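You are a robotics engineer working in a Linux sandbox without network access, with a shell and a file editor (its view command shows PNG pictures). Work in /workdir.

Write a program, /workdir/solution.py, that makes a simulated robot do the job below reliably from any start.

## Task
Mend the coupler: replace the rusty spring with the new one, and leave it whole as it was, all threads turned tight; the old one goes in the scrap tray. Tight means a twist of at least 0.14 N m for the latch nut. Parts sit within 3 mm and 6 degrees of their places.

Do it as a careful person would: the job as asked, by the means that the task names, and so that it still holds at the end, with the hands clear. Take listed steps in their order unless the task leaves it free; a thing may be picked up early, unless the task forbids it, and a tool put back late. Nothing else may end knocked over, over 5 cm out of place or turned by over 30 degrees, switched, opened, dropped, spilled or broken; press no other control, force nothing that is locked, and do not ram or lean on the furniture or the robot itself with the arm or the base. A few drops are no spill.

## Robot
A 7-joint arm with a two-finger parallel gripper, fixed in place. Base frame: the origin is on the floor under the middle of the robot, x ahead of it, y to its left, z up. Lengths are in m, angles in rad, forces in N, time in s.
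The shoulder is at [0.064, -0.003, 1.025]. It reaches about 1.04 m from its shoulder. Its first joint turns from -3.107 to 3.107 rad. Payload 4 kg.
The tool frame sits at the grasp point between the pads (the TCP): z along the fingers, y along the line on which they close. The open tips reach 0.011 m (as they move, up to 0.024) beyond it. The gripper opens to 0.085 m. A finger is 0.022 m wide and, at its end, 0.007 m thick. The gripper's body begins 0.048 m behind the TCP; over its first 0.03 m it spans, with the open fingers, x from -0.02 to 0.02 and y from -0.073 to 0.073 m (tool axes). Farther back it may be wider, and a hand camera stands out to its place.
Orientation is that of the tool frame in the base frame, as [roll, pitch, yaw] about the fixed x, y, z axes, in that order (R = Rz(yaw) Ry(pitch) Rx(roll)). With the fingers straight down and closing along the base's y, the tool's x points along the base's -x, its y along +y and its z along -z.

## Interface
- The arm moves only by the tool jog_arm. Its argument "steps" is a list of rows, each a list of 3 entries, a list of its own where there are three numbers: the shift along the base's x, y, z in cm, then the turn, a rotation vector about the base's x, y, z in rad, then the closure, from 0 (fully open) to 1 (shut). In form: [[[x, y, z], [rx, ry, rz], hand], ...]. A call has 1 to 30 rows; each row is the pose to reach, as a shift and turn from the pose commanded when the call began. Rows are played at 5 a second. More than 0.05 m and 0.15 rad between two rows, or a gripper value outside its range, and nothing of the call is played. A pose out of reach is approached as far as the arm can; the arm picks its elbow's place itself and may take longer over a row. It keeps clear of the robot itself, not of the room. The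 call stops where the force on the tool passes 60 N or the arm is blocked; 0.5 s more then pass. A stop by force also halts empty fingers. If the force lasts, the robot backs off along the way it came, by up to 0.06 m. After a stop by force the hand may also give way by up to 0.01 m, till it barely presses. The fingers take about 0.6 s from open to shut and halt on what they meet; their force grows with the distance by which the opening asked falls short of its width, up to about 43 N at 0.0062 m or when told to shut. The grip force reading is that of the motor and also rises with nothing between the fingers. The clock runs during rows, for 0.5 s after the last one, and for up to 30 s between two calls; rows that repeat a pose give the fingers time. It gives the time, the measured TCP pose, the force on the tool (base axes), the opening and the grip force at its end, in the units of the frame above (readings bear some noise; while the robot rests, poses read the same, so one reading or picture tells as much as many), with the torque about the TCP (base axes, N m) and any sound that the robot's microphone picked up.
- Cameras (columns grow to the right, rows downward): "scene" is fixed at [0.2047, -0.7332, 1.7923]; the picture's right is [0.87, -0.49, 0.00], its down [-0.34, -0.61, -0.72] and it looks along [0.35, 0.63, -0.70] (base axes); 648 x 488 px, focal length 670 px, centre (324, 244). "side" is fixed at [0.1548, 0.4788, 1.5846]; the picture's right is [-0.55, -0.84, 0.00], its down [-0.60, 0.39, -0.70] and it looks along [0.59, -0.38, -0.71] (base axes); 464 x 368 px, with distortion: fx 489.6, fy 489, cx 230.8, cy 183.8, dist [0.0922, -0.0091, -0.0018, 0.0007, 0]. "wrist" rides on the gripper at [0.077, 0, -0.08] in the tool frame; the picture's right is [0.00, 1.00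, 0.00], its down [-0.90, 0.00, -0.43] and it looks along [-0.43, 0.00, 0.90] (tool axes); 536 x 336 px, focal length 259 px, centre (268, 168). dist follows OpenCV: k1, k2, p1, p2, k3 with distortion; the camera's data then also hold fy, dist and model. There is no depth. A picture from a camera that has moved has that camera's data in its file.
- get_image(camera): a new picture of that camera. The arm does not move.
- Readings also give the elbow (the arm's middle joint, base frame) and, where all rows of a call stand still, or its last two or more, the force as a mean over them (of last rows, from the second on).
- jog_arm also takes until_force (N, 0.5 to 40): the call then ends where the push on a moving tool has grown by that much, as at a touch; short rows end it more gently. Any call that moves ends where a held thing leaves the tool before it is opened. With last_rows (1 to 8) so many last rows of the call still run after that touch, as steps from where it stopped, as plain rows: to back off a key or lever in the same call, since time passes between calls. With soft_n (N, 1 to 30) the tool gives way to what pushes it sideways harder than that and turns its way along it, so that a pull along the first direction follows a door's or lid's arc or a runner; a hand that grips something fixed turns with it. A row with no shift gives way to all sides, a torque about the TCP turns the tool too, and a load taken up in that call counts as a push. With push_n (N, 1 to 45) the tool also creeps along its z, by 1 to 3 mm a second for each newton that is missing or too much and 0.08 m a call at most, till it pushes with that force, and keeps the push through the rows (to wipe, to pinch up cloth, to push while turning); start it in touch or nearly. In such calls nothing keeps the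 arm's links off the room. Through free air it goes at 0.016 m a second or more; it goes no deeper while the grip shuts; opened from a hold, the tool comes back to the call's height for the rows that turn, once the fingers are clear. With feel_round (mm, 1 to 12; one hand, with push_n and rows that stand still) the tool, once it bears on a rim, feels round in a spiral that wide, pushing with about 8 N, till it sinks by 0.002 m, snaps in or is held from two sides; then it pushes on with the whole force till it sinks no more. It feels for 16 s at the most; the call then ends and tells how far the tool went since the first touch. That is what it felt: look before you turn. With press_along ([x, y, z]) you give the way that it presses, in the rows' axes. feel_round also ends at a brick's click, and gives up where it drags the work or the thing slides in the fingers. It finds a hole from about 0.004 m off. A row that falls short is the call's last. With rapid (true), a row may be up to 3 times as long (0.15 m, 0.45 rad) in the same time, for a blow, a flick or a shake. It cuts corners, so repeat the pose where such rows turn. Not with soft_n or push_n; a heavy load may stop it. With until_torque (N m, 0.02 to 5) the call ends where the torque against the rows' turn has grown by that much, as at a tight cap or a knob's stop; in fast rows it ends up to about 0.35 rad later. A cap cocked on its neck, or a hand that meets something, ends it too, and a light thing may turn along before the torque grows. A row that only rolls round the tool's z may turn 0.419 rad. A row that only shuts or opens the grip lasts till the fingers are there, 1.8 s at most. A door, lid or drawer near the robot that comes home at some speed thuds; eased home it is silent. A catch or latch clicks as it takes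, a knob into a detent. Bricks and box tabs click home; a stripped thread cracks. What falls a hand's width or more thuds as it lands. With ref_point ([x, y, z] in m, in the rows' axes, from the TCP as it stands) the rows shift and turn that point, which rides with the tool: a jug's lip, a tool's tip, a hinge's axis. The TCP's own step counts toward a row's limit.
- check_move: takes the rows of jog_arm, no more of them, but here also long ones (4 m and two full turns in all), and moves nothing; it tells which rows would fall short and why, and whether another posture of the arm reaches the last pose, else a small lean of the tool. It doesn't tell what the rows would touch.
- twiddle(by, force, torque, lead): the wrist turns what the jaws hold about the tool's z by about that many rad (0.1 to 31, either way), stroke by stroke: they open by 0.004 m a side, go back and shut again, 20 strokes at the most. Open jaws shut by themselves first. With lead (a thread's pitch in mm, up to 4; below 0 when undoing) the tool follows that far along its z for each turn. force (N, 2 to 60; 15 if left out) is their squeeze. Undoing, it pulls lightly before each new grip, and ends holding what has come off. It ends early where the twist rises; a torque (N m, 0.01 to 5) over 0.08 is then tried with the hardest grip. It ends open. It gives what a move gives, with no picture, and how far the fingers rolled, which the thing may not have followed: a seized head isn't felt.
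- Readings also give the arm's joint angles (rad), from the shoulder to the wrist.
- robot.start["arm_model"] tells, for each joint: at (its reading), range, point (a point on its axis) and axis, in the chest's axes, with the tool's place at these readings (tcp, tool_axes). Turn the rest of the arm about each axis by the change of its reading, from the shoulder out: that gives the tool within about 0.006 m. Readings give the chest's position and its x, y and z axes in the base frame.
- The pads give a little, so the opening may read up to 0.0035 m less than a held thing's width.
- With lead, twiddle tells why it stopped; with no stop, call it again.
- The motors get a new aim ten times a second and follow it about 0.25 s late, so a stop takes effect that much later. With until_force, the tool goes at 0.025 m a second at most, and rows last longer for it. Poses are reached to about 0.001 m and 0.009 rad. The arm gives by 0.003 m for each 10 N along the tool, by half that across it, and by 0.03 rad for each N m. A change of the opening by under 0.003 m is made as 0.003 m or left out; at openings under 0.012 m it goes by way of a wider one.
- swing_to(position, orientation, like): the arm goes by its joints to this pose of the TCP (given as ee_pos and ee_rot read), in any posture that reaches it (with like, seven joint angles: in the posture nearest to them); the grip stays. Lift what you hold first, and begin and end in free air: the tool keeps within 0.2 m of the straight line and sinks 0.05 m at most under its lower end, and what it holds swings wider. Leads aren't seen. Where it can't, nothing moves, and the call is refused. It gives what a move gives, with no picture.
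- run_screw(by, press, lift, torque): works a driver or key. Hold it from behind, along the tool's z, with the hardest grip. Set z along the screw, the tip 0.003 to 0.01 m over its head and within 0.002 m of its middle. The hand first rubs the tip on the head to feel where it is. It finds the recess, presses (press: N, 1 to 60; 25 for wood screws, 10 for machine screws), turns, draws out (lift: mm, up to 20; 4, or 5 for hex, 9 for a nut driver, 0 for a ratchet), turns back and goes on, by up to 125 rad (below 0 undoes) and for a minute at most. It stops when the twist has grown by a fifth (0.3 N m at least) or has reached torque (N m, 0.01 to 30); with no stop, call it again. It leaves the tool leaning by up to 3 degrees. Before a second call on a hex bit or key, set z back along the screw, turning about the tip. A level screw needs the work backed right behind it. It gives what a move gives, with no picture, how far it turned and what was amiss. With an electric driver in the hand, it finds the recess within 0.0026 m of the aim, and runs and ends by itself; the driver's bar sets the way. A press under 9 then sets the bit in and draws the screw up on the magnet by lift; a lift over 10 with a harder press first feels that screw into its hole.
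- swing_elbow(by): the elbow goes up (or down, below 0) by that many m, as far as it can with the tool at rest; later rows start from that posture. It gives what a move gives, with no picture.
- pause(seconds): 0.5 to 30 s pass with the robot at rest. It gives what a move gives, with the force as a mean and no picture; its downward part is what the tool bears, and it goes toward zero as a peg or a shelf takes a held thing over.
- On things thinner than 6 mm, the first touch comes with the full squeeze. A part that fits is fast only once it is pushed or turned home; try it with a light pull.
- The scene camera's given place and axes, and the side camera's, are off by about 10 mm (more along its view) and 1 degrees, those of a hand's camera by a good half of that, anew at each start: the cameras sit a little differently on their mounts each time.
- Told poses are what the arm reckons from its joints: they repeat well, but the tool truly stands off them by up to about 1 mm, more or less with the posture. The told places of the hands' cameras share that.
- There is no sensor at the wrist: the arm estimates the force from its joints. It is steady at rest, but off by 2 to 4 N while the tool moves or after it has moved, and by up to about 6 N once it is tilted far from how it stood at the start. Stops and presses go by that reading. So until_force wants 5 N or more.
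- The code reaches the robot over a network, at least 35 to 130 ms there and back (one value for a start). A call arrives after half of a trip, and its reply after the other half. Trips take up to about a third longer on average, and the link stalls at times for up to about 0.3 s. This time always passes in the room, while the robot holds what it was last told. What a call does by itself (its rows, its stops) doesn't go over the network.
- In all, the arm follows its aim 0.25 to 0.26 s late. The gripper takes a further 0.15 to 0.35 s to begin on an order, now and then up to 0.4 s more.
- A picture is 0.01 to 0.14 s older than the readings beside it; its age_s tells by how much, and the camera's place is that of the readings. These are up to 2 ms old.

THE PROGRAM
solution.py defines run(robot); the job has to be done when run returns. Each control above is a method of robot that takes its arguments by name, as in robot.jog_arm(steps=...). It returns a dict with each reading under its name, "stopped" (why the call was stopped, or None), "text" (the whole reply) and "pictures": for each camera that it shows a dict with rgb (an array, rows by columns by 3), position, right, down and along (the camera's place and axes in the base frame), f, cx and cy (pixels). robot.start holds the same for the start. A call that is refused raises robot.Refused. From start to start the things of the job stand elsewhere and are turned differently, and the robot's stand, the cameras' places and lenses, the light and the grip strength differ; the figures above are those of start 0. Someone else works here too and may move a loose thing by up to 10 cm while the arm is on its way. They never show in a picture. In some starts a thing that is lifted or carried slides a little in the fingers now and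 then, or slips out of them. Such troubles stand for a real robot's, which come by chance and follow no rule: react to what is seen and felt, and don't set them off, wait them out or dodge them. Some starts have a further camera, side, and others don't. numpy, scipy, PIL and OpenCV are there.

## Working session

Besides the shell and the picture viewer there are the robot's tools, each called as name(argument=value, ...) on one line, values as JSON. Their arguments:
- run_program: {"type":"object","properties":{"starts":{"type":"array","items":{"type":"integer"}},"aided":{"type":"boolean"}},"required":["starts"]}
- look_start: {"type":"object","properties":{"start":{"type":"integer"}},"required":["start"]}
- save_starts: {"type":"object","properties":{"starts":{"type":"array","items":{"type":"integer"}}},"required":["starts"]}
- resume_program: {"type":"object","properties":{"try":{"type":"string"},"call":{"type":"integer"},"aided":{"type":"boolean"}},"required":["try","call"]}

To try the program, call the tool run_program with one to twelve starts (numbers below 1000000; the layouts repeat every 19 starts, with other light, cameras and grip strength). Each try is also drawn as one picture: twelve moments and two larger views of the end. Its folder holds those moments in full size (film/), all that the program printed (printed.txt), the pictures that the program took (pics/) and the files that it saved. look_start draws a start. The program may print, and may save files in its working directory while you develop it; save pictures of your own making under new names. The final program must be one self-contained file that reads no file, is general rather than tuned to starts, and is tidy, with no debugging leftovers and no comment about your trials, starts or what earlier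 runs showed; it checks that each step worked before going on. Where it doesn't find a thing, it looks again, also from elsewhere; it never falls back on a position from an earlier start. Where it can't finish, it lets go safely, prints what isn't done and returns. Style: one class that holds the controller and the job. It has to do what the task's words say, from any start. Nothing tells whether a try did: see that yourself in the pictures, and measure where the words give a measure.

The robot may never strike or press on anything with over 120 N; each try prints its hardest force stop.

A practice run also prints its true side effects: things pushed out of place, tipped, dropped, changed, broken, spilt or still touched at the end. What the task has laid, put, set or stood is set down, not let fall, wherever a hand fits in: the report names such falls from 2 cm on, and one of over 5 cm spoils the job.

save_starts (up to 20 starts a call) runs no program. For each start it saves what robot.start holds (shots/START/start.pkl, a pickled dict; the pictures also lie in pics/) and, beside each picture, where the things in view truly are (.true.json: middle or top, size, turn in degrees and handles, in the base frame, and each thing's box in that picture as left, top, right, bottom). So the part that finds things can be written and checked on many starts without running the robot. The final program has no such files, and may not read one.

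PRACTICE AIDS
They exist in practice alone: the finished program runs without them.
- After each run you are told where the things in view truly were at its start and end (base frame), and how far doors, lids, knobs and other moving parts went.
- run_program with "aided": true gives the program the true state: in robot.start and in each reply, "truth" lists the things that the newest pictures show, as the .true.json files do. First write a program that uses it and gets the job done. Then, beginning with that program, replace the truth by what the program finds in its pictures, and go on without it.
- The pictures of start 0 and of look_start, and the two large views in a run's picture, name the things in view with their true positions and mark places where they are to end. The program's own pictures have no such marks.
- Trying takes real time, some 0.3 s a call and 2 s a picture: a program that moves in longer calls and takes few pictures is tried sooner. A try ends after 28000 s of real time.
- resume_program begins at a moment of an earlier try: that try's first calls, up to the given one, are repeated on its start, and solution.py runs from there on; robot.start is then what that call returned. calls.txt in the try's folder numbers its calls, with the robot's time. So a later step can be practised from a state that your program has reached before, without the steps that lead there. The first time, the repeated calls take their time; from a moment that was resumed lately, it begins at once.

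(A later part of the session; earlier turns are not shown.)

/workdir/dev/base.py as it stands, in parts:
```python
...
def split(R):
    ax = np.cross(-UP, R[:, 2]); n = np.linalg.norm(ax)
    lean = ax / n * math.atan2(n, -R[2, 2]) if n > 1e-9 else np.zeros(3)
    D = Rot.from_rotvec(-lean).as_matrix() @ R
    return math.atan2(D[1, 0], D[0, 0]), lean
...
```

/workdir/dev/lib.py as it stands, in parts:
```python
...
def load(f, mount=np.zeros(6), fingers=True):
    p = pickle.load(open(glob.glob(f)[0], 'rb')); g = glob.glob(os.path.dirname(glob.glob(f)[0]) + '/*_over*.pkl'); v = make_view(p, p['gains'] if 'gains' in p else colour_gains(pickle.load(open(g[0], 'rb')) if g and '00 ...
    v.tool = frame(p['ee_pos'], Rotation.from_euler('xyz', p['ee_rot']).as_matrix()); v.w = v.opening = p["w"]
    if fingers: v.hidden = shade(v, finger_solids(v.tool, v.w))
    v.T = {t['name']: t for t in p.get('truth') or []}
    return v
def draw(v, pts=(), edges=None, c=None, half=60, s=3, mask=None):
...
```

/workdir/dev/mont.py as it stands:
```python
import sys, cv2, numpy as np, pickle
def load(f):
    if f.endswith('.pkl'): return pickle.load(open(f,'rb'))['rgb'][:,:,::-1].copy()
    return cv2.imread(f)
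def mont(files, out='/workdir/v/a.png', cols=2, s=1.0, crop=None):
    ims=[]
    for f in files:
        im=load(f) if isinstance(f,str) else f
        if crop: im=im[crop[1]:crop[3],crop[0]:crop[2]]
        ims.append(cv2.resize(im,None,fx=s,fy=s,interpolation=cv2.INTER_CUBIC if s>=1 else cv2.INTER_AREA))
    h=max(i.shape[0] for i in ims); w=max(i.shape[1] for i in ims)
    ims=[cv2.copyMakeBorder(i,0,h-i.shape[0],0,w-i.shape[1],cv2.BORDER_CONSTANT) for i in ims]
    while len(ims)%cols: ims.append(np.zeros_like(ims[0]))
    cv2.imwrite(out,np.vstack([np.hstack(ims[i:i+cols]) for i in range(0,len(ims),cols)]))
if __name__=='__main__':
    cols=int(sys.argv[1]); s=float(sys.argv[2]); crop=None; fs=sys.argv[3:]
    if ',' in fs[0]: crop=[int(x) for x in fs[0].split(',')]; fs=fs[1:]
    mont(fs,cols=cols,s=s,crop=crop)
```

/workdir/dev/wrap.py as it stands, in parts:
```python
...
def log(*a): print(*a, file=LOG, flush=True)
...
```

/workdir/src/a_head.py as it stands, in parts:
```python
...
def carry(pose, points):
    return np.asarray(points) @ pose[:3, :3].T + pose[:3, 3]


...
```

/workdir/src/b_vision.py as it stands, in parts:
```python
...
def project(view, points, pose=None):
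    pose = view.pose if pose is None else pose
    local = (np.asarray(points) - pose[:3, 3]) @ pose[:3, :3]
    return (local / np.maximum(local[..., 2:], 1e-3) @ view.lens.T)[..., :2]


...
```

```bash
cd /workdir && cat dev/wrap.py dev/cyc.py dev/plan.py dev/inj.py dev/t34.py dev/sm.sh dev/build.sh; ls . tries 2>/dev/null | head -80
```

```text
import pickle, json, inspect as _inspect, traceback, io, sys
np.set_printoptions(precision=1, suppress=True, linewidth=220)
LOG = open('log.txt', 'w')
def log(*a): print(*a, file=LOG, flush=True)
NAMES = {'nut': 'latch nut', 'clamp': 'ball clamp', 'washer': 'latch washer', 'old spring': 'rusty spring', 'new spring': 'new spring'}
def callers():
    skip = {'note', 'jog', 'move', 'look', 'picture', 'callers', 'run', 'persist', '<module>', 'travel', 'look_at', 'survey', '<genexpr>', '<listcomp>'}
    return [f.function for f in _inspect.stack(0) if f.filename == __file__ and f.function not in skip] if '__file__' in globals() else [f.function for f in _inspect.stack(0)[:9] if f.function not in skip]
class Dev(CouplerRepair):
    n = 0; T = None; held = None
    def truth(self, rep):
        if self.T is None: self.T = {}
        for t in rep.get('truth') or []:
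            o = self.T.get(t['name']); self.T[t['name']] = t
            c = t.get('centre', t.get('top'))
            if o and c is not None and 'plug' not in t['name'] and t['name'] != NAMES.get(self.held) and np.linalg.norm(np.subtract(c, o.get('centre', o.get('top')))) > 0.004:
                log('      moved', t['name'], o.get('centre', o.get('top')), '->', c, t.get('yaw'), t.get('tilt'))
    def note(self, reading):
        stop = super().note(reading); self.truth(reading)
        snd = [l for l in reading['text'].split('\n') if 'sound' in l.lower() or 'hear' in l.lower()]
        a, l = azimuth_and_lean(self.tool)
        log('%6.1f' % reading['time_s'], '<'.join(callers()[:2]), self.tool[:3, 3] * 1000, 'az %.0f lean %.0f' % (math.degrees(a), math.degrees(np.linalg.norm(l))), 'F', reading['force'], 'w %.1f/%.1fN' % (reading['gripper_width'] * 1000, reading['finger_force']), 'q %.1f %.1f %.1f %.1f' % tuple(reading['joint angles'][k] for k in (2, 4, 5, 6)), reading.get('fingers rolled', ''), stop[:50], *snd, *self.in_tool(reading))
        return stop
    def in_tool(self, rep):
        t = self.held and {x['name']: x for x in rep.get('truth') or []}.get(NAMES[self.held])
        return ['IN', carry(np.linalg.inv(self.tool), t['centre']) * 1000, t['tilt']] if t else []
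    def picture(self, camera):
        rep = self.robot.get_image(camera=camera); self.truth(rep); self.rep = rep
        return rep['pictures'][camera]
    def look(self):
        v = super().look(); p = dict(self.rep['pictures']['wrist'])
        p.update(told=v.told, ee_pos=v.tool[:3, 3], ee_rot=Rotation.from_matrix(v.tool[:3, :3]).as_euler('xyz'), w=v.opening, truth=self.rep.get('truth'), gains=self.gains, mount=self.mount, held=self.held, hold=self.hold, stud=self.stud, bench_z=self.bench_z)
        name = '%03d_%s' % (self.n, (callers() or ['x'])[0]); self.n += 1
        pickle.dump(p, open(name + '.pkl', 'wb'))
        t = self.held and {x['name']: x for x in self.rep.get('truth') or []}.get(NAMES[self.held])
        if t: log('      pic', name, self.held, 'true in tool', carry(np.linalg.inv(v.tool), t['centre']) * 1000, 'yaw %.0f tilt' % math.degrees(wrap(math.radians(t['yaw']) - azimuth_and_lean(v.tool)[0])), t['tilt'], 'hold', carry(self.hold, UP * PARTS[self.held].height / 2) * 1000)
        else: log('      pic', name)
        return v
    def persist(self, step, *a, **k):
        log('==', step.__name__)
        r = super().persist(step, *a, **k)
        if step.__name__ == 'find_coupler':
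            log('   stud', self.stud[:3, 3] * 1000, math.degrees(yaw_of(self.stud)), 'mount', self.mount * 1000, 'true', self.T.get('latch nut'))
            pickle.dump(dict(chart=self.chart, stud=self.stud, tray=self.tray, places=self.places, bench_z=self.bench_z, mount=self.mount, gains=self.gains, camera_in_tool=self.camera_in_tool), open('state.pk', 'wb'))
        return r
    def sight(self, view, part):
        r = super().sight(view, part); t = self.T.get(NAMES[part])
        log('      sight', part, *['%.2f %s up%.0f' % (s, carry(np.linalg.inv(self.stud), middle(part, p)) * 1000, p[2, 2]) for s, p in r[:3]], 'true', t and (carry(np.linalg.inv(self.stud), t['centre']) * 1000, t['tilt']))
        return r
    def settle(self, part, pose):
        log('      settle', part, carry(np.linalg.inv(self.stud), pose[:3, 3]) * 1000, 'yaw %.1f' % math.degrees(wrap(yaw_of(pose) - yaw_of(self.stud)))); super().settle(part, pose)
    def seek_clamp(self):
        r = super().seek_clamp(); t = self.T.get('ball clamp')
        if r is not None and t: log('      clamp err', (carry(r, CLAMP_MIDDLE) - t['centre']) * 1000, 'tilt %.0f/%d yaw %.0f/%.0f' % (math.degrees(math.acos(min(r[2, 2], 1))), t['tilt'], math.degrees(yaw_of(r)), t['yaw']))
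        return r
    def look_closely(self, part, pose):
        r = super().look_closely(part, pose); t = self.T.get(NAMES[part])
        log('      close', part, r is not None and (carry(r, [-.0095 * (part == 'clamp'), 0, PARTS[part].height / 2]) - (t['centre'] if t else 0)) * 1000); return r
    def plan_grip(self, part, pose):
        g = super().plan_grip(part, pose)
        log('      plan', g is not None and 'az %.0f tilt %.2f side %.0f room %.1f' % (math.degrees(wrap(azimuth_and_lean(g)[0] - yaw_of(self.stud))), tilt_of(g), (middle(part, pose) - g[:3, 3]) @ g[:3, 0] * 1000, self.gap(g, opening_for(part, pose, g)) * 1000)); return g
    def put_on_stud(self):
        part = self.held; super().put_on_stud()
        if part == 'new spring':
            v = self.look(); s = self.seated(part); log('      springscore', match(v, cues(v, part, np.ones_like(v.hidden), pixels_per_metre(v, s[:3, 3]))[0], part, [s], 2 * MM)[1])
    def let_go(self):
        log('!!', sys.exc_info()[1]); super().let_go()


def run(robot):
    try: Dev(robot).run()
    except Exception: log(traceback.format_exc()); raise


def resumed(robot, src):
    j = Dev(robot); st = pickle.load(open('/workdir/runs/%s/state.pk' % src, 'rb')); j.__dict__.update(st)
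    if 'camera_in_tool' not in st:
        import glob
        V = []
        for f in sorted(glob.glob('/workdir/runs/%s/*_measure_stud.pkl' % src))[-2:]:
            p = pickle.load(open(f, 'rb')); v = make_view(p, p['gains']); v.tool = frame(p['ee_pos'], Rotation.from_euler('xyz', p['ee_rot']).as_matrix())
        j.camera_in_tool = np.linalg.inv(v.tool) @ v.pose
    j.opening = 0.0 if robot.start['finger_force'] > 5 else robot.start['gripper_width']
    return j
def guarded(f):
    def run(robot):
        try: f(robot)
        except Exception: log(traceback.format_exc()); print(traceback.format_exc()[-300:])
    return run
def study(j, name, tag=''):
    """Pictures of a part from several sides, placed by the truth."""
    j.grip(FULL_OPENING); j.rise(); j.overview(j.stud[:3, 3], 0.05); log('   truth', j.T[name])
    c = np.array(j.T[name]['centre'])
    for k, z in ((0, .05), (1, .04), (-1, .04)):
        j.travel(within_reach(tool_pose(at(c, j.stud[2, 3] + z), yaw_of(j.stud) + k * math.pi / 2)), settle=True); j.look()
    log('   truth', j.T[name], carry(np.linalg.inv(j.stud), j.T[name]['centre']) * 1000)
# Random drops on the move, over repeated cycles of the job, for practising the recoveries.
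class Cyc(Dev):
    rng = None; armed = None; budget = 0
    def persist(self, step, *a, **k):
        if self.rng is None and self.stud is not None: self.rng = np.random.default_rng(int(abs(self.stud[0, 3] * 1e6)) + SEED)
        self.budget = 1 if self.rng is not None and self.rng.random() < CHANCE.get(step.__name__, 0.5) else 0
        self.victim = self.rng.choice(['new spring', 'new spring', 'clamp']) if step.__name__ == 'assemble' else None
        return super().persist(step, *a, **k)
    def keep(self, part, hold):
        super().keep(part, hold); self.armed = None
        if self.budget and self.victim in (None, part):
            off = apart(self.tool[:3, 3], self.stud[:3, 3]) < 0.015
            self.armed = (off, self.rng.uniform(-20, 60) * MM if off else self.rng.uniform(30, 150) * MM)
    def jog(self, poses, **options):
        if self.held and self.armed and not options and len(poses) > 1:
            off, d = self.armed
            hits = [k for k, p in enumerate(poses) if (apart(p[:3, 3], self.stud[:3, 3]) > d) == off and p[2, 3] > self.travel_z() - 0.01]
            if hits:
                k = hits[0]; self.armed = None; self.budget = 0
                log('!! INJECT', self.held, carry(np.linalg.inv(self.stud), poses[k][:3, 3]) * 1000)
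                loose = 1 - (self.reading['gripper_width'] + 0.0015 + 0.001 * ('spring' in self.held)) / FULL_OPENING
                poses = (poses + [poses[-1]] * 3)[:k + 3]
                rows = [[(100 * (p[:3, 3] - self.aim[:3, 3])).tolist(), turn_between(self.aim, p).tolist(), 1.0 if i < k - 1 else loose] for i, p in enumerate(poses)]
                stop = self.note(self.robot.jog_arm(steps=rows)); self.aim = self.tool if stop else poses[-1]
                self.opening = 0.0; super().jog([self.aim])
                if self.held: raise InterruptedError('injection without a drop')
        return super().jog(poses, **options)
    def fasten_nut(self): self.assemble(('new spring', 'clamp', 'washer', 'nut'))
    def spring_off(self):
        self.trace()
        if self.on_stud('new spring'): self.take_from_stud('new spring'); self.put_aside()
    def run(self):
        try:
            for step in (self.find_coupler, self.remove_nut, self.remove_clamp, self.scrap_old_spring, self.assemble, self.fasten_nut): self.persist(step)
            for step in itertools.cycle((self.remove_nut, self.remove_clamp, self.spring_off, self.assemble, self.fasten_nut)):
                if self.reading['time_s'] > UNTIL: break
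                self.persist(step)
            print('cycles done')
        except self.troubles as e: log(traceback.format_exc()[-600:]); print('FAILED', e)
    def note(self, reading):
        if reading['time_s'] > UNTIL + 120: raise SystemError('time')
        return super().note(reading)
def run(robot):
    with contextlib.redirect_stdout(io.StringIO()) as out:
        try: Cyc(robot).run()
        except SystemError: print('time')
        except Exception: log(traceback.format_exc()); print('CRASH', traceback.format_exc()[-300:])
    log(out.getvalue()); print(out.getvalue().replace('Trying again, since the ', '').replace(' slipped out of the fingers.', ' slip').replace('\n', '; '))
SEED = 1; UNTIL = 850
CHANCE = {'remove_nut': 0.7, 'remove_clamp': 0.5, 'scrap_old_spring': 0.7, 'assemble': 0.9, 'fasten_nut': 0.6, 'spring_off': 0.5}
# Scripted drops, for practising the recoveries: layout -> [(part, n-th carry, x mm, y mm in the stud's frame)]
class Inj(Dev):
    count = None
    def travel(self, goal, direct=False, settle=False):
        if self.count is None and self.stud is not None and 'ball coupler' in self.T:
            self.count = {}; self.layout = min(LAYOUTS, key=lambda k: apart(LAYOUTS[k] + [0], self.T['ball coupler']['centre'])); log('   layout', self.layout)
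        if self.held and self.count is not None:
            n = self.count[self.held] = self.count.get(self.held, 0) + 1
            for part, k, x, y in INJECT.get(self.layout, []):
                if (part, k) == (self.held, n):
                    log('!! INJECT', part, x, y)
                    spot = carry(self.stud, [x * MM, y * MM, 0])
                    super().travel(within_reach(frame(at(spot, self.travel_z()), self.aim[:3, :3])))
                    self.robot.jog_arm(steps=[[[0, 0, 0], [0, 0, 0], 1 - (self.reading['gripper_width'] + 0.008) / FULL_OPENING]])
                    self.opening = 0.0; self.jog([self.aim])
        return super().travel(goal, direct, settle)
def run(robot):
    try: Inj(robot).run()
    except Exception: log(traceback.format_exc()); raise
exec(open('/workdir/dev/lib.py').read()); exec(open('/workdir/src/c_job.py').read())
import time
class J(CouplerRepair):
    def __init__(s,r):
        s.__dict__.update(pickle.load(open(r+'/state.pk','rb'))); s.doubtful={}; s.misses=[]; s.held=None
    def set_down(s,goal):
        part=s.held; pose=goal@s.hold; z=pose[:3,2]; zz=np.sign(z[2])*UP if abs(z[2])>.7 else at(z,0)/np.linalg.norm(z[:2]); pose=frame(pose[:3,3],turn(swing(z,zz))@pose[:3,:3])
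        s.places[part]=shifted(pose,UP*(s.bench_z-lowest(part,pose))); s.held=None
rng=np.random.default_rng(0)
for r in sys.argv[1:]:
    out=[]
    for xy in ([.02,.09],):
        j=J(r); j.places.pop('nut'); part='nut'
        place=carry(j.stud,[*xy,-.117 if xy[1] else -.067]); j.places[part]=resting_poses(part,place)[4]; o=''
        for k in range(8):
            pose=j.places[part]; g=j.plan_grip(part,pose)
            if g is None: o+=' nogrip'; break
            o+=' up%.0f/%.1f'%(pose[2,2],tilt_of(g))
            if pose[2,2]>.9: break
            j.tool=g; j.keep(part,np.linalg.inv(g)@pose)
            try: j.put_aside()
            except LookupError: o+=' nopark'; break
        out.append(o)
    print(r[5:],*out,sep=' |',flush=True)
#!/bin/bash
# short log: sm.sh run from to
awk -v a=$2 -v b=$3 '/^ *[0-9]+\.[0-9] /{t=$1+0} t>=a && t<=b' /workdir/runs/$1/log.txt | grep -v "pic \|rise<\|grip<\|moved latch washer" | sed -E 's/ q [-0-9. ]{15,20}/ /; s/ +/ /g; s/stopped in row/st/; s/the force on the tool changed by/F/; s/array//' | cut -c1-${W:-160}
#!/bin/bash
# usage: build.sh [extra dev files]
cd /workdir; cat src/a_head.py src/b_vision.py src/c_job.py "$@" > solution.py; python3 -m pyflakes solution.py 2>/dev/null | head; python3 -c "import ast;ast.parse(open('solution.py').read())"; wc -l solution.py
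.:
dev
pics
runs
shots
solution.py
src
src0
src1
src2
src3
start0
v
```

```bash
cd /workdir && python3 - <<'E'
import pickle,glob,numpy as np
np.set_printoptions(precision=2,suppress=True,linewidth=200)
for f in sorted(glob.glob('shots/*/start.pkl'),key=lambda s:int(s.split('/')[1])):
    s=pickle.load(open(f,'rb'))
    print(f.split('/')[1],np.array(s['joint angles']),np.array(s['elbow']),np.array(s['ee_pos']),np.array(s['ee_rot']), np.array(s['chest position']))
print(s.keys()); print(s['arm_model'])
E
ls runs | tail -30; head -30 runs/027_start111/log.txt | cut -c1-170
```

```text
0 [ 0.94  0.06 -0.04  1.49  0.    1.59  2.15] [0.08 0.02 1.45] [0.25 0.28 1.14] [ 3.14 -0.    3.14] [ 0.   -0.    1.02]
1 [-0.83  0.56 -1.47  1.4   0.56  1.66  2.58] [ 0.2  -0.17  1.38] [0.46 0.   1.11] [ 3.14  0.   -3.14] [ 0.   -0.    1.02]
2 [ 1.19  0.08 -0.    1.48  0.    1.58  1.95] [0.08 0.03 1.44] [0.19 0.32 1.14] [3.14 0.   3.14] [0.   0.   1.02]
3 [ 1.07  0.23 -0.04  1.48  0.01  1.44  2.03] [0.11 0.08 1.44] [0.24 0.36 1.08] [ 3.14  0.   -3.14] [ 0.   -0.    1.02]
4 [-0.8   0.17  0.03  1.43 -0.01  1.54 -2.31] [ 0.1  -0.05  1.44] [ 0.32 -0.28  1.12] [3.14 0.   3.14] [-0.   -0.    1.02]
5 [-0.34  0.3  -0.81  1.43  0.22  1.5   2.69] [ 0.17 -0.05  1.43] [0.45 0.1  1.1 ] [ 3.14  0.   -3.14] [-0.    0.    1.02]
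6 [ 0.43  0.45 -0.27  1.16  0.12  1.54  2.46] [0.23 0.07 1.4 ] [0.47 0.27 1.09] [ 3.14  0.   -3.14] [-0.   -0.    1.02]
7 [-0.64  0.25  0.14  1.55 -0.04  1.34 -2.35] [ 0.14 -0.07  1.43] [ 0.36 -0.28  1.05] [-3.14  0.    3.14] [-0.   -0.    1.02]
8 [-0.06  0.47  0.64  1.31 -0.28  1.45 -2.46] [ 0.25 -0.02  1.4 ] [ 0.5  -0.21  1.05] [-3.14 -0.   -3.14] [-0.    0.    1.02]
9 [ 0.29  0.47 -0.41  1.25  0.18  1.46  2.46] [0.24 0.05 1.4 ] [0.48 0.25 1.06] [ 3.14 -0.   -3.14] [-0.   -0.    1.02]
10 [-1.6   0.35  0.36  1.35 -0.12  1.46 -1.18] [ 0.05 -0.15  1.42] [-0.06 -0.44  1.08] [-3.14  0.   -3.14] [ 0.   -0.    1.02]
11 [-0.94  0.66 -1.54  1.57  0.66  1.55  2.54] [ 0.2  -0.21  1.36] [ 0.45 -0.03  1.05] [ 3.14  0.   -3.14] [-0.   -0.    1.02]
12 [-1.52  0.4   0.39  1.38 -0.15  1.39 -1.23] [ 0.06 -0.17  1.41] [-0.04 -0.46  1.04] [-3.14 -0.   -3.14] [0.   0.   1.02]
13 [ 0.75  0.04 -0.02  1.56  0.    1.54  2.37] [0.08 0.01 1.44] [0.3  0.23 1.12] [ 3.14  0.   -3.14] [0.   0.   1.02]
14 [-0.6   0.47 -1.31  1.41  0.46  1.6   2.48] [ 0.21 -0.11  1.4 ] [0.45 0.09 1.1 ] [-3.14  0.    3.14] [0.   0.   1.02]
15 [-0.06  0.23  0.54  1.41 -0.12  1.53 -2.55] [ 0.16 -0.01  1.43] [ 0.42 -0.18  1.11] [-3.14  0.   -3.14] [0.   0.   1.02]
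16 [ 0.92  0.06 -0.01  1.52 -0.    1.57  2.21] [0.08 0.02 1.44] [0.26 0.27 1.13] [-3.14 -0.   -3.14] [ 0.   -0.    1.02]
17 [1.03 0.28 0.   1.44 0.   1.43 2.11] [0.12 0.1  1.43] [0.28 0.36 1.07] [-3.14  0.   -3.14] [-0.   -0.    1.02]
18 [ 0.5   0.24 -0.18  1.34  0.04  1.57  2.46] [0.15 0.04 1.43] [0.39 0.25 1.12] [-3.14  0.    3.14] [0.   0.   1.02]
19 [ 0.94  0.06 -0.01  1.57  0.    1.51  2.19] [0.08 0.02 1.45] [0.26 0.28 1.12] [ 3.14  0.   -3.14] [-0.   -0.    1.02]
20 [-1.49  0.12  0.    1.51 -0.    1.51 -1.65] [ 0.06 -0.05  1.44] [ 0.09 -0.36  1.11] [-3.14  0.    3.14] [ 0.   -0.    1.02]
21 [1.01 0.29 0.   1.53 0.   1.32 2.13] [0.13 0.1  1.43] [0.28 0.36 1.04] [-3.14  0.   -3.14] [0.   0.   1.02]
22 [ 0.53  0.46 -0.2   1.28  0.09  1.41  2.42] [0.22 0.09 1.4 ] [0.45 0.3  1.04] [ 3.14  0.   -3.14] [-0.   -0.    1.02]
23 [ 0.07  0.23  0.55  1.5  -0.12  1.45 -2.66] [0.16 0.   1.43] [ 0.44 -0.14  1.09] [-3.14  0.   -3.14] [-0.   -0.    1.02]
24 [ 0.81  0.25 -0.02  1.45  0.    1.44  2.32] [0.14 0.07 1.43] [0.34 0.31 1.08] [ 3.14  0.   -3.14] [-0.    0.    1.02]
25 [-0.01  0.25  0.67  1.46 -0.15  1.48 -2.47] [ 0.17 -0.01  1.43] [ 0.42 -0.2   1.09] [-3.14  0.   -3.14] [0.   0.   1.02]
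26 [-1.3   0.1   0.02  1.51 -0.    1.53 -1.83] [ 0.07 -0.04  1.44] [ 0.15 -0.34  1.12] [-3.14  0.    3.14] [0.   0.   1.02]
27 [-0.87  0.05  0.04  1.51 -0.    1.58 -2.23] [ 0.07 -0.02  1.45] [ 0.27 -0.26  1.14] [-3.14  0.   -3.14] [ 0.   -0.    1.02]
28 [-0.74  0.72 -1.5   1.41  0.72  1.64  2.47] [ 0.25 -0.19  1.35] [0.5  0.01 1.06] [3.14 0.   3.14] [ 0.   -0.    1.02]
29 [-0.48  0.25  0.37  1.28 -0.09  1.62 -2.31] [ 0.15 -0.05  1.43] [ 0.37 -0.28  1.14] [3.14 0.   3.14] [0.   0.   1.02]
30 [-0.1   0.24  0.58  1.42 -0.13  1.52 -2.46] [ 0.16 -0.02  1.43] [ 0.41 -0.21  1.11] [ 3.14 -0.    3.14] [-0.    0.    1.02]
31 [-0.97  0.06  0.05  1.52 -0.    1.55 -2.12] [ 0.07 -0.02  1.45] [ 0.24 -0.29  1.13] [-3.14  0.    3.14] [-0.    0.    1.02]
32 [-0.13  0.33 -0.78  1.54  0.23  1.37  2.48] [ 0.19 -0.02  1.42] [0.43 0.17 1.05] [-3.14  0.    3.14] [-0.    0.    1.02]
33 [ 0.47  0.24 -0.2   1.37  0.04  1.54  2.48] [0.15 0.04 1.43] [0.39 0.24 1.12] [-3.14  0.    3.14] [-0.    0.    1.02]
34 [-0.87  0.24  0.4   1.39 -0.09  1.53 -1.88] [ 0.12 -0.08  1.43] [ 0.22 -0.38  1.11] [-3.14  0.    3.14] [0.   0.   1.02]
35 [ 2.01 -0.23  1.38  1.55  0.23  1.63  2.52] [ 0.11 -0.08  1.44] [0.36 0.11 1.15] [ 3.14  0.   -3.14] [ 0.   -0.    1.02]
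36 [ 0.82  0.55  1.63  1.45 -0.55  1.71 -2.4 ] [0.22 0.15 1.38] [ 0.46 -0.05  1.11] [3.14 0.   3.14] [-0.   -0.    1.02]
37 [ 1.28  0.35  0.06  1.36 -0.02  1.43  1.91] [0.11 0.14 1.42] [0.2  0.43 1.07] [-3.14  0.    3.14] [-0.    0.    1.02]
38 [ 0.9   0.27  0.    1.5  -0.    1.38  2.25] [0.13 0.08 1.43] [0.32 0.33 1.06] [ 3.14  0.   -3.14] [-0.   -0.    1.02]
900 [-1.35  0.11  0.02  1.47  0.    1.56 -1.78] [ 0.06 -0.05  1.44] [ 0.14 -0.35  1.13] [-3.14 -0.   -3.14] [0.   0.   1.02]
901 [ 0.76  0.27 -0.05  1.4   0.01  1.47  2.33] [0.15 0.07 1.43] [0.36 0.31 1.09] [ 3.14  0.   -3.14] [-0.   -0.    1.02]
902 [ 1.61  0.37 -0.02  1.4   0.01  1.37  1.52] [0.06 0.15 1.42] [0.04 0.46 1.05] [ 3.14 -0.    3.14] [-0.    0.    1.02]
903 [-1.81  0.17  0.04  1.46 -0.01  1.5  -1.29] [ 0.04 -0.07  1.44] [-0.04 -0.37  1.11] [-3.14 -0.   -3.14] [-0.    0.    1.02]
904 [-0.12  0.23  0.5   1.39 -0.11  1.55 -2.53] [ 0.16 -0.02  1.43] [ 0.42 -0.19  1.12] [ 3.14  0.   -3.14] [0.   0.   1.02]
905 [-0.04  0.29  0.67  1.43 -0.18  1.49 -2.44] [ 0.18 -0.01  1.43] [ 0.43 -0.21  1.09] [3.14 0.   3.14] [-0.   -0.    1.02]
906 [ 0.8   0.26  0.01  1.32 -0.    1.57  2.35] [0.14 0.07 1.43] [0.35 0.3  1.12] [-3.14  0.   -3.14] [-0.   -0.    1.02]
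907 [-0.39  0.46  0.41  1.29 -0.18  1.43 -2.35] [ 0.23 -0.08  1.4 ] [ 0.46 -0.3   1.05] [-3.14  0.   -3.14] [-0.   -0.    1.02]
908 [-1.07  0.07  0.02  1.51 -0.    1.56 -2.06] [ 0.07 -0.03  1.45] [ 0.22 -0.3   1.13] [-3.14  0.   -3.14] [ 0.   -0.    1.02]
909 [-0.26  0.23  0.41  1.31 -0.09  1.63 -2.49] [ 0.15 -0.03  1.43] [ 0.41 -0.22  1.14] [3.14 0.   3.14] [0.   0.   1.02]
910 [ 0.19  0.31  0.58  1.51 -0.17  1.37 -2.74] [0.19 0.02 1.42] [ 0.48 -0.09  1.05] [3.14 0.   3.14] [ 0.   -0.    1.02]
911 [ 1.1   0.28 -0.    1.39  0.    1.47  2.04] [0.12 0.1  1.43] [0.25 0.38 1.09] [3.14 0.   3.14] [-0.   -0.    1.02]
912 [-0.1   0.3  -0.75  1.43  0.2   1.5   2.49] [ 0.18 -0.02  1.43] [0.42 0.18 1.1 ] [ 3.14  0.   -3.14] [0.   0.   1.02]
913 [-1.25  0.1   0.09  1.53 -0.01  1.51 -1.8 ] [ 0.07 -0.04  1.44] [ 0.15 -0.35  1.12] [3.14 0.   3.14] [-0.    0.    1.02]
914 [ 0.38  0.47 -0.31  1.28  0.14  1.42  2.46] [0.24 0.06 1.4 ] [0.47 0.27 1.04] [-3.14  0.    3.14] [0.   0.   1.02]
915 [ 2.17 -0.43  1.27  1.57  0.42  1.7   2.27] [ 0.17 -0.14  1.41] [0.36 0.11 1.14] [ 3.14  0.   -3.14] [ 0.   -0.    1.02]
916 [ 0.23  0.23  0.54  1.37 -0.12  1.57 -2.84] [0.16 0.02 1.43] [ 0.46 -0.07  1.13] [ 3.14  0.   -3.14] [-0.   -0.    1.02]
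917 [ 1.21  0.19  0.07  1.4  -0.01  1.55  2.  ] [0.09 0.07 1.44] [0.22 0.36 1.12] [-3.14  0.   -3.14] [-0.   -0.    1.02]
918 [ 0.74  0.54  1.64  1.38 -0.55  1.77 -2.35] [0.23 0.14 1.38] [ 0.45 -0.08  1.13] [-3.14  0.    3.14] [-0.   -0.    1.02]
919 [-0.95  0.17  0.03  1.53 -0.01  1.44 -2.16] [ 0.1  -0.06  1.44] [ 0.28 -0.32  1.09] [ 3.14  0.   -3.14] [-0.    0.    1.02]
dict_keys(['stopped', 'text', 'time_s', 'ee_pos', 'ee_rot', 'force', 'ft_torque', 'gripper_width', 'finger_force', 'joint angles', 'elbow', 'chest position', 'chest axes', 'pictures', 'arm_model'])
{'at': [-0.94544, 0.17122, 0.03229, 1.53013, -0.00559, 1.4392, -2.16229], 'range': [[-3.05433, 3.05433], [-2.19911, 2.19911], [-3.05433, 3.05433], [0.03491, 2.53073], [-3.05433, 3.05433], [-2.04204, 2.04204], [-3.05433, 3.05433]], 'point': [[0.06, 0.0, -0.1284], [0.0556, -0.0031, 0.0], [0.0715, -0.0359, 0.2073], [0.0977, -0.0614, 0.4146], [0.2185, -0.2293, 0.3874], [0.2773, -0.3163, 0.3736], [0.2776, -0.3163, 0.2062]], 'axis': [[0.0, 0.0, 1.0], [0.8107, 0.5854, 0.0], [-0.0998, 0.1381, -0.9854], [0.8289, 0.5594, -0.0055], [-0.554, 0.8223, 0.1302], [0.8293, 0.5588, 0.0001], [-0.0006, 0.0008, 1.0]], 'slides': [False, False, False, False, False, False, False], 'tcp': [0.2777, -0.3164, 0.0641], 'tool_axes': [[-1.0, -0.0013, -0.0006], [-0.0013, 1.0, -0.0008], [0.0006, -0.0008, -1.0]]}
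012_start65
013_start2
013_start3
013_start38
013_start44
015_start3
016_start3
017_start3
018_start3
019_start3
020_start3
021_start3
022_start3
023_start3
024_start2
024_start44
024_start58
024_start66
025_start105
025_start107
025_start110
025_start99
026_start105
026_start108
026_start109
026_start99
027_start102
027_start111
027_start112
027_start113
   0.0 __init__ [ 362.3  102.9 1147.9] az -180 lean 0 F [-0.1, -0.2, 0.0] w 85.2/0.1N q 1.3 0.3 1.7 2.5  
== find_coupler
   5.3 overview<find_coupler [ 593.5   60.2 1097.1] az 26 lean 22 F [-0.3, 0.1, 1.6] w 85.2/0.0N q 2.4 0.3 1.1 0.1  
   6.7 overview<find_coupler [ 624.2   55.  1089.5] az 6 lean 25 F [-0.7, 0.8, 1.9] w 85.2/0.1N q 2.4 0.3 1.0 -0.2  
      pic 000_overview
   8.7 overview<find_coupler [ 514.    17.7 1090. ] az 2 lean 25 F [1.9, 1.1, 2.0] w 85.2/0.1N q 2.3 -0.0 0.9 0.1  
      pic 001_overview
  12.0 measure_stud<find_coupler [674.   24.7 949.3] az 70 lean 0 F [-1.4, 1.0, 1.8] w 85.2/0.1N q 2.3 0.6 1.5 0.9  
      pic 002_measure_stud
  14.5 measure_stud<find_coupler [670.2  28.2 885.4] az 70 lean 0 F [-2.0, 1.9, -0.1] w 85.2/0.1N q 2.3 0.7 1.3 0.8  
      pic 003_measure_stud
  17.1 measure_stud<find_coupler [671.3  27.3 894.8] az 71 lean 0 F [-2.4, 2.4, -0.4] w 85.2/0.0N q 2.3 0.7 1.3 0.8  
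  18.7 grip<measure_stud [670.8  27.3 894.4] az 71 lean 0 F [-0.5, 2.1, 0.9] w 0.0/18.9N q 2.3 0.7 1.3 0.8  
  19.5 measure_stud<find_coupler [669.9  27.5 887.7] az 71 lean 0 F [-0.3, 2.8, 1.6] w 0.0/18.3N q 2.3 0.7 1.3 0.8  
  21.6 feel_down<measure_stud [670.3  27.2 880.9] az 71 lean 0 F [0.3, 0.5, 2.5] w 0.0/18.8N q 2.3 0.7 1.3 0.8  stopped in row 7: the force on the tool changed by
  22.5 measure_stud<find_coupler [670.3  28.  893.9] az 71 lean 0 F [-0.1, 0.4, -0.7] w 0.0/18.4N q 2.3 0.7 1.3 0.8  
      sight new spring 0.51 [-220.6   -9.7  -96. ] up1 0.45 [ 238.8 -160.5 -108.2] up0 0.42 [-224.1  -11.3 -104.2] up0 true (array([-217.1,   -6.4,  -95.4]), 0)
      sight new spring 0.96 [-220.2  -10.4  -96. ] up1 0.92 [-220.5  -10.6  -96. ] up1 0.27 [-93.2  49.5 -97.2] up0 true (array([-217.1,   -6.4,  -95.4]), 0)
   stud [670.4  27.1 856.4] 70.78909016863352 mount [ -3.7  -0.3 -18.  -11.1   5.4  -9.1] true {'name': 'latch nut', 'centre': [0.67, 0.027, 0.846], 'size': [0.019, 0.022
== remove_nut
  25.7 look_at_stud<trace [669.9  26.8 896.2] az 71 lean 0 F [-0.5, 0.8, -0.2] w 0.0/18.8N q 2.3 0.7 1.3 0.8  
  27.3 grip<look_at_stud [670.1  26.7 896.2] az 71 lean 0 F [-1.4, 0.9, 0.0] w 60.5/0.0N q 2.3 0.7 1.4 0.8  
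      pic 004_look_at_stud
  28.7 grip<turn_nut [670.1  26.7 896.3] az 71 lean 0 F [-1.4, 1.0, -0.1] w 31.7/0.0N q 2.3 0.7 1.4 0.8  
  30.6 turn_nut<remove_nut [670.8  27.4 865.3] az 100 lean 0 F [-0.8, 1.1, 2.4] w 31.7/0.3N q 2.2 0.8 1.3 1.3  
 101.8 turn_nut<remove_nut [670.4  26.7 868.4] az -169 lean 0 F [-2.4, 0.0, 0.4] w 29.3/0.1N q 1.6 1.3 1.7 2.7 -14.137 
 102.6 turn_nut<remove_nut [670.4  26.7 868.4] az -169 lean 0 F [-2.4, 0.1, 0.4] w 29.3/0.0N q 1.6 1.3 1.7 2.7  
 172.3 turn_nut<remove_nut [670.4  27.  871.3] az -170 lean 0 F [-1.2, 1.5, 1.6] w 29.3/0.0N q 1.6 1.3 1.7 2.6 -12.566 
 173.1 turn_nut<remove_nut [670.4  27.  871.3] az -170 lean 0 F [-1.3, 1.6, 1.5] w 29.3/0.0N q 1.6 1.3 1.7 2.6  
      moved latch nut [0.67, 0.027, 0.852] -> [0.67, 0.027, 0.861] 160.0 1
```

```bash
cd /workdir && python3 - <<'E'
import glob,re,numpy as np
for f in sorted(glob.glob('runs/0[12]*/log.txt')):
    Q=[]
    for l in open(f):
        m=re.search(r'^ *([\d.]+) .* lean (\d+) .* q (\S+) (\S+) (\S+) (\S+)',l)
        if m: Q.append([float(x) for x in m.groups()])
    if len(Q)<60: continue
    Q=np.array(Q)
    print(f[5:-8].ljust(13),'q3 start %.1f range %.1f %.1f end %.1f'%(Q[0,2],Q[:,2].min(),Q[:,2].max(),Q[-1,2]),'| q5 %.1f %.1f'%(Q[:,3].min(),Q[:,3].max()),'| q6 %.1f %.1f'%(Q[:,4].min(),Q[:,4].max()),'| q7 %.1f %.1f'%(Q[:,5].min(),Q[:,5].max()))
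E
```

```text
011_start38   q3 start 0.0 range -0.3 0.9 end -0.3 | q5 -1.0 0.4 | q6 0.8 1.6 | q7 -2.6 2.3
011_start44   q3 start 0.4 range -0.5 0.4 end 0.1 | q5 -0.1 0.4 | q6 0.9 1.6 | q7 -2.0 2.7
011_start58   q3 start -0.0 range -0.7 0.7 end 0.1 | q5 -1.0 0.6 | q6 0.7 1.6 | q7 -2.8 3.0
011_start59   q3 start -0.7 range -0.7 -0.0 end -0.1 | q5 0.0 0.4 | q6 0.8 1.6 | q7 -0.5 2.5
011_start60   q3 start -0.5 range -0.8 -0.1 end -0.1 | q5 0.0 0.7 | q6 0.9 1.6 | q7 -0.3 2.5
011_start62   q3 start 0.6 range -1.0 0.6 end -0.9 | q5 -0.1 1.0 | q6 0.5 1.6 | q7 -3.0 2.5
011_start65   q3 start -0.2 range -0.6 0.3 end 0.2 | q5 -0.2 0.4 | q6 0.8 1.6 | q7 0.0 2.9
011_start68   q3 start -0.1 range -0.2 0.8 end 0.6 | q5 -0.4 0.1 | q6 0.7 1.6 | q7 -0.0 2.6
012_start0    q3 start -0.0 range -0.7 0.9 end 0.3 | q5 -0.8 0.7 | q6 0.8 1.8 | q7 -3.0 2.8
012_start59   q3 start -0.7 range -0.9 -0.0 end -0.4 | q5 -0.3 0.6 | q6 0.6 1.5 | q7 -0.6 2.8
012_start60   q3 start -0.5 range -0.8 -0.1 end -0.6 | q5 -0.1 0.6 | q6 0.9 1.6 | q7 -0.0 2.8
012_start65   q3 start -0.2 range -0.8 0.3 end -0.6 | q5 -0.3 0.6 | q6 0.7 1.8 | q7 0.0 3.1
013_start3    q3 start -0.0 range -0.6 0.4 end -0.4 | q5 -0.4 0.5 | q6 0.9 1.7 | q7 -2.8 2.7
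013_start38   q3 start 0.0 range -0.6 0.9 end 0.4 | q5 -0.7 0.5 | q6 0.7 1.6 | q7 -2.8 2.8
013_start44   q3 start 0.4 range -0.7 0.4 end -0.3 | q5 -0.1 0.6 | q6 0.9 1.6 | q7 -2.0 2.9
021_start3    q3 start -0.3 range -0.7 0.0 end -0.5 | q5 -0.0 0.7 | q6 0.8 1.5 | q7 -0.3 1.9
023_start3    q3 start -0.3 range -0.4 -0.3 end -0.4 | q5 0.2 0.4 | q6 1.0 1.4 | q7 0.5 1.4
024_start2    q3 start -0.0 range -0.7 0.8 end -0.3 | q5 -0.5 0.6 | q6 0.7 1.6 | q7 -2.9 2.8
024_start44   q3 start 0.4 range -0.9 0.8 end -0.3 | q5 -0.6 0.8 | q6 0.8 1.7 | q7 -2.8 3.0
024_start58   q3 start -0.0 range -0.7 0.2 end -0.5 | q5 -0.2 0.6 | q6 0.7 1.6 | q7 -1.5 3.0
024_start66   q3 start -0.0 range -0.7 0.3 end -0.7 | q5 -0.2 0.6 | q6 0.7 1.6 | q7 -0.5 2.8
026_start105  q3 start 0.5 range -0.7 0.8 end -0.3 | q5 -0.7 0.5 | q6 0.8 1.8 | q7 -2.8 2.9
026_start108  q3 start 1.6 range -0.7 1.7 end -0.3 | q5 -0.6 0.6 | q6 0.7 1.7 | q7 -2.9 2.9
026_start109  q3 start 0.5 range -0.7 0.7 end -0.3 | q5 -0.6 0.6 | q6 0.7 1.6 | q7 -2.9 2.8
026_start99   q3 start 0.5 range -0.5 0.7 end -0.4 | q5 -0.6 0.4 | q6 0.9 1.9 | q7 -2.8 2.9
027_start102  q3 start 0.7 range -0.4 0.7 end -0.1 | q5 -0.3 0.3 | q6 0.8 1.6 | q7 -2.8 2.9
027_start111  q3 start 1.3 range 1.3 2.4 end 1.6 | q5 -0.0 1.5 | q6 0.9 1.9 | q7 -0.9 2.7
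027_start112  q3 start 0.5 range -0.8 0.5 end -0.3 | q5 -0.1 0.7 | q6 0.1 1.7 | q7 -2.6 3.0
027_start113  q3 start 0.0 range -0.9 0.6 end -0.5 | q5 -0.3 0.6 | q6 -0.2 1.6 | q7 -0.2 2.9
```

```bash
cd /workdir && ls runs/027_start102 | tail -22; grep -n "nut" runs/027_start102/log.txt | tail -30 | cut -c1-220; cat dev/lib.py
```

```text
005_look_at_stud.pkl
006_look_at_stud.pkl
007_seek.pkl
008_seek.pkl
009_seek.pkl
010_seek.pkl
011_seek_clamp.pkl
012_look_closely.pkl
013_seek_clamp.pkl
014_seek.pkl
015_scrap_place.pkl
016_seek.pkl
017_seek.pkl
018_seek.pkl
calls.txt
film
film.png
log.txt
pics
printed.txt
solution.py
state.pk
34: 253.2 feel_down<remove_nut [ 495.7 -494.8  871.1] az 123 lean 1 F [0.1, -0.6, 2.2] w 18.7/2.3N q -0.4 0.3 1.4 2.8  stopped in row 6: the force on the tool changed by
35: 254.3 grip<remove_nut [ 495.5 -495.1  872. ] az 123 lean 1 F [-0.6, -0.9, 2.3] w 32.0/0.1N q -0.4 0.3 1.4 2.8  
36: 255.1 remove_nut [ 494.8 -493.7  864.8] az 123 lean 1 F [0.3, 0.0, -0.8] w 32.0/0.1N q -0.4 0.3 1.3 2.8  
38: 257.5 lift_off<remove_nut [ 496.2 -496.2  873.8] az 123 lean 1 F [2.1, 0.5, 7.3] w 18.7/43.8N q -0.4 0.3 1.3 2.8  stopped in row 3: the force on the tool changed by IN [-1.8 -0.4  9.8] 1
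40:      moved latch nut [0.497, -0.497, 0.864] -> [0.496, -0.495, 0.855] 94.0 0
46:      settle nut [-0.   0.  -8.5] yaw 8.2
47: 267.0 grip<turn_nut [ 495.5 -493.5  896.7] az 43 lean 0 F [1.2, -0.4, 1.2] w 31.7/0.1N q -0.1 0.1 1.4 1.5  
48: 268.9 turn_nut<remove_nut [ 495.4 -494.6  874.9] az 73 lean 0 F [0.7, 0.5, -0.3] w 31.7/0.0N q -0.2 0.2 1.4 2.0  
49:      moved latch nut [0.496, -0.495, 0.855] -> [0.496, -0.494, 0.861] -90.0 0
50: 296.3 turn_nut<remove_nut [ 496.  -494.1  880.6] az 121 lean 0 F [-2.2, -0.2, -1.1] w 19.2/43.5N q -0.4 0.3 1.4 2.8 -4.032 it has come off its thread and is still held
52: 297.7 lift_off<remove_nut [ 496.1 -494.1  882.5] az 121 lean 0 F [-0.9, 1.1, 0.6] w 19.2/43.9N q -0.4 0.3 1.4 2.8   IN [ 0.1 -0.  19.5] 0
53: 298.7 lift_off<remove_nut [ 496.4 -494.6  896.3] az 121 lean 0 F [-0.3, 0.2, -1.3] w 19.2/44.1N q -0.4 0.3 1.4 2.8   IN [-0.2 -0.5 19.3] 0
54:!! INJECT nut [ 0.2 11.9 40. ]
57:!! the nut slipped out of the fingers
64:      sight nut 0.68 [-20.2  25.2 -60. ] up-1 0.43 [ 19.2 -18.4 -57.5] up0 0.42 [-48.1  26.5 -51. ] up-1 true (array([ -6.6,  29.7, -29.4]), 154)
67:      sight nut 0.77 [-15.8  27.5 -60. ] up-1 0.43 [-37.7   4.2 -11.5] up0 0.42 [-37.9   4.2 -11.5] up0 true (array([ -6.6,  29.7, -29.4]), 154)
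68:      settle nut [-15.8  27.5 -53. ] yaw 62.2
73:      moved latch nut [0.471, -0.477, 0.827] -> [0.473, -0.479, 0.822] -152.0 119
77:      moved latch nut [0.473, -0.479, 0.821] -> [0.472, -0.499, 0.8] -116.0 90
92:      sight nut 0.60 [-21.3  13.1 -57.5] up0 0.47 [-59.2   7.5 -51. ] up-1 0.43 [-58.3   9.1 -48.5] up0 true (array([-20.8,  12.8, -56.4]), 90)
95:      sight nut 0.68 [-19.7  13.2 -57.5] up0 0.51 [-61.    3.5 -51. ] up-1 0.37 [-55.8   7.5 -48.5] up0 true (array([-20.8,  12.8, -56.4]), 90)
96:      settle nut [-17.6   6.5 -57.5] yaw -162.8
125:      sight nut 0.63 [-19.4  13.2 -57.5] up0 0.59 [-20.9  12.4 -57.5] up0 0.49 [-58.4   4.5 -48.5] up0 true (array([-20.8,  12.8, -56.4]), 90)
126:      settle nut [-17.3   6.5 -57.5] yaw -162.8
148:      sight nut 0.50 [-58.    5.8 -48.5] up0 0.46 [-20.7  11.5 -57.5] up0 0.37 [-55.3   5.2 -48.5] up0 true (array([-20.8,  12.8, -56.4]), 90)
152:      sight nut 0.60 [-21.1  13.5 -57.5] up0 0.36 [-51.8   3.7 -51. ] up-1 0.35 [-51.7   4.8 -51. ] up-1 true (array([-20.8,  12.8, -56.4]), 90)
153:      settle nut [-19.    6.9 -57.5] yaw -162.8
171:LookupError: the hand has no room to take the nut
173:Trying again, since the nut slipped out of the fingers.
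174:FAILED the hand has no room to take the nut
import os, glob, pickle, json, sys
sys.path.insert(0,'/workdir/dev')
for _f in sorted(glob.glob('/workdir/src/[ab]*.py')): exec(compile(open(_f).read(), _f, 'exec'))
from mont import mont
np.set_printoptions(precision=2, suppress=True, linewidth=200)
def load(f, mount=np.zeros(6), fingers=True):
    p = pickle.load(open(glob.glob(f)[0], 'rb')); g = glob.glob(os.path.dirname(glob.glob(f)[0]) + '/*_over*.pkl'); v = make_view(p, p['gains'] if 'gains' in p else colour_gains(pickle.load(open(g[0], 'rb')) if g and '006' in f else p)); v.raw = p; v.told = p.get('told', v.pose); v.pose = nudge(v.told, p.get('mount', mount) if not np.any(mount) else mount)
    v.tool = frame(p['ee_pos'], Rotation.from_euler('xyz', p['ee_rot']).as_matrix()); v.w = v.opening = p["w"]
    if fingers: v.hidden = shade(v, finger_solids(v.tool, v.w))
    v.T = {t['name']: t for t in p.get('truth') or []}
    return v
def draw(v, pts=(), edges=None, c=None, half=60, s=3, mask=None):
    im = np.clip(v.rgb, 0, 255).astype(np.uint8)[:, :, ::-1].copy()
    if mask is not None: im[mask > 0] = im[mask > 0] * 0.6 + np.array([0, 60, 0])
    if c is None: c = np.mean(pts, 0)
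    if half is None: x0 = y0 = 0
    else:
        x0, y0 = int(np.clip(c[0] - half, 0, im.shape[1] - 2 * half)), int(np.clip(c[1] - half, 0, im.shape[0] - 2 * half)); im = im[y0:y0 + 2 * half, x0:x0 + 2 * half]
    im = cv2.resize(im, None, fx=s, fy=s, interpolation=cv2.INTER_CUBIC)
    for P, col in ((pts, (0, 0, 255)), (edges.pixels if edges is not None else [], (0, 255, 0))):
        for q in P: cv2.circle(im, (int((q[0] - x0 + .5) * s), int((q[1] - y0 + .5) * s)), 1, col, -1)
    return im
```

```bash
cd /workdir && python3 - <<'E'
exec(open('dev/lib.py').read())
ims=[]
for n in ('009','014','017','018'):
    v=load('runs/027_start102/%s*.pkl'%n); st=v.raw['stud']
    ims.append(draw(v,c=project(v,carry(st,[-.03,0,-.05])),half=70,s=4))
cv2.imwrite('v/a.png',np.vstack([np.hstack(ims[:2]),np.hstack(ims[2:])]))
E
```

```text
(no output)
```

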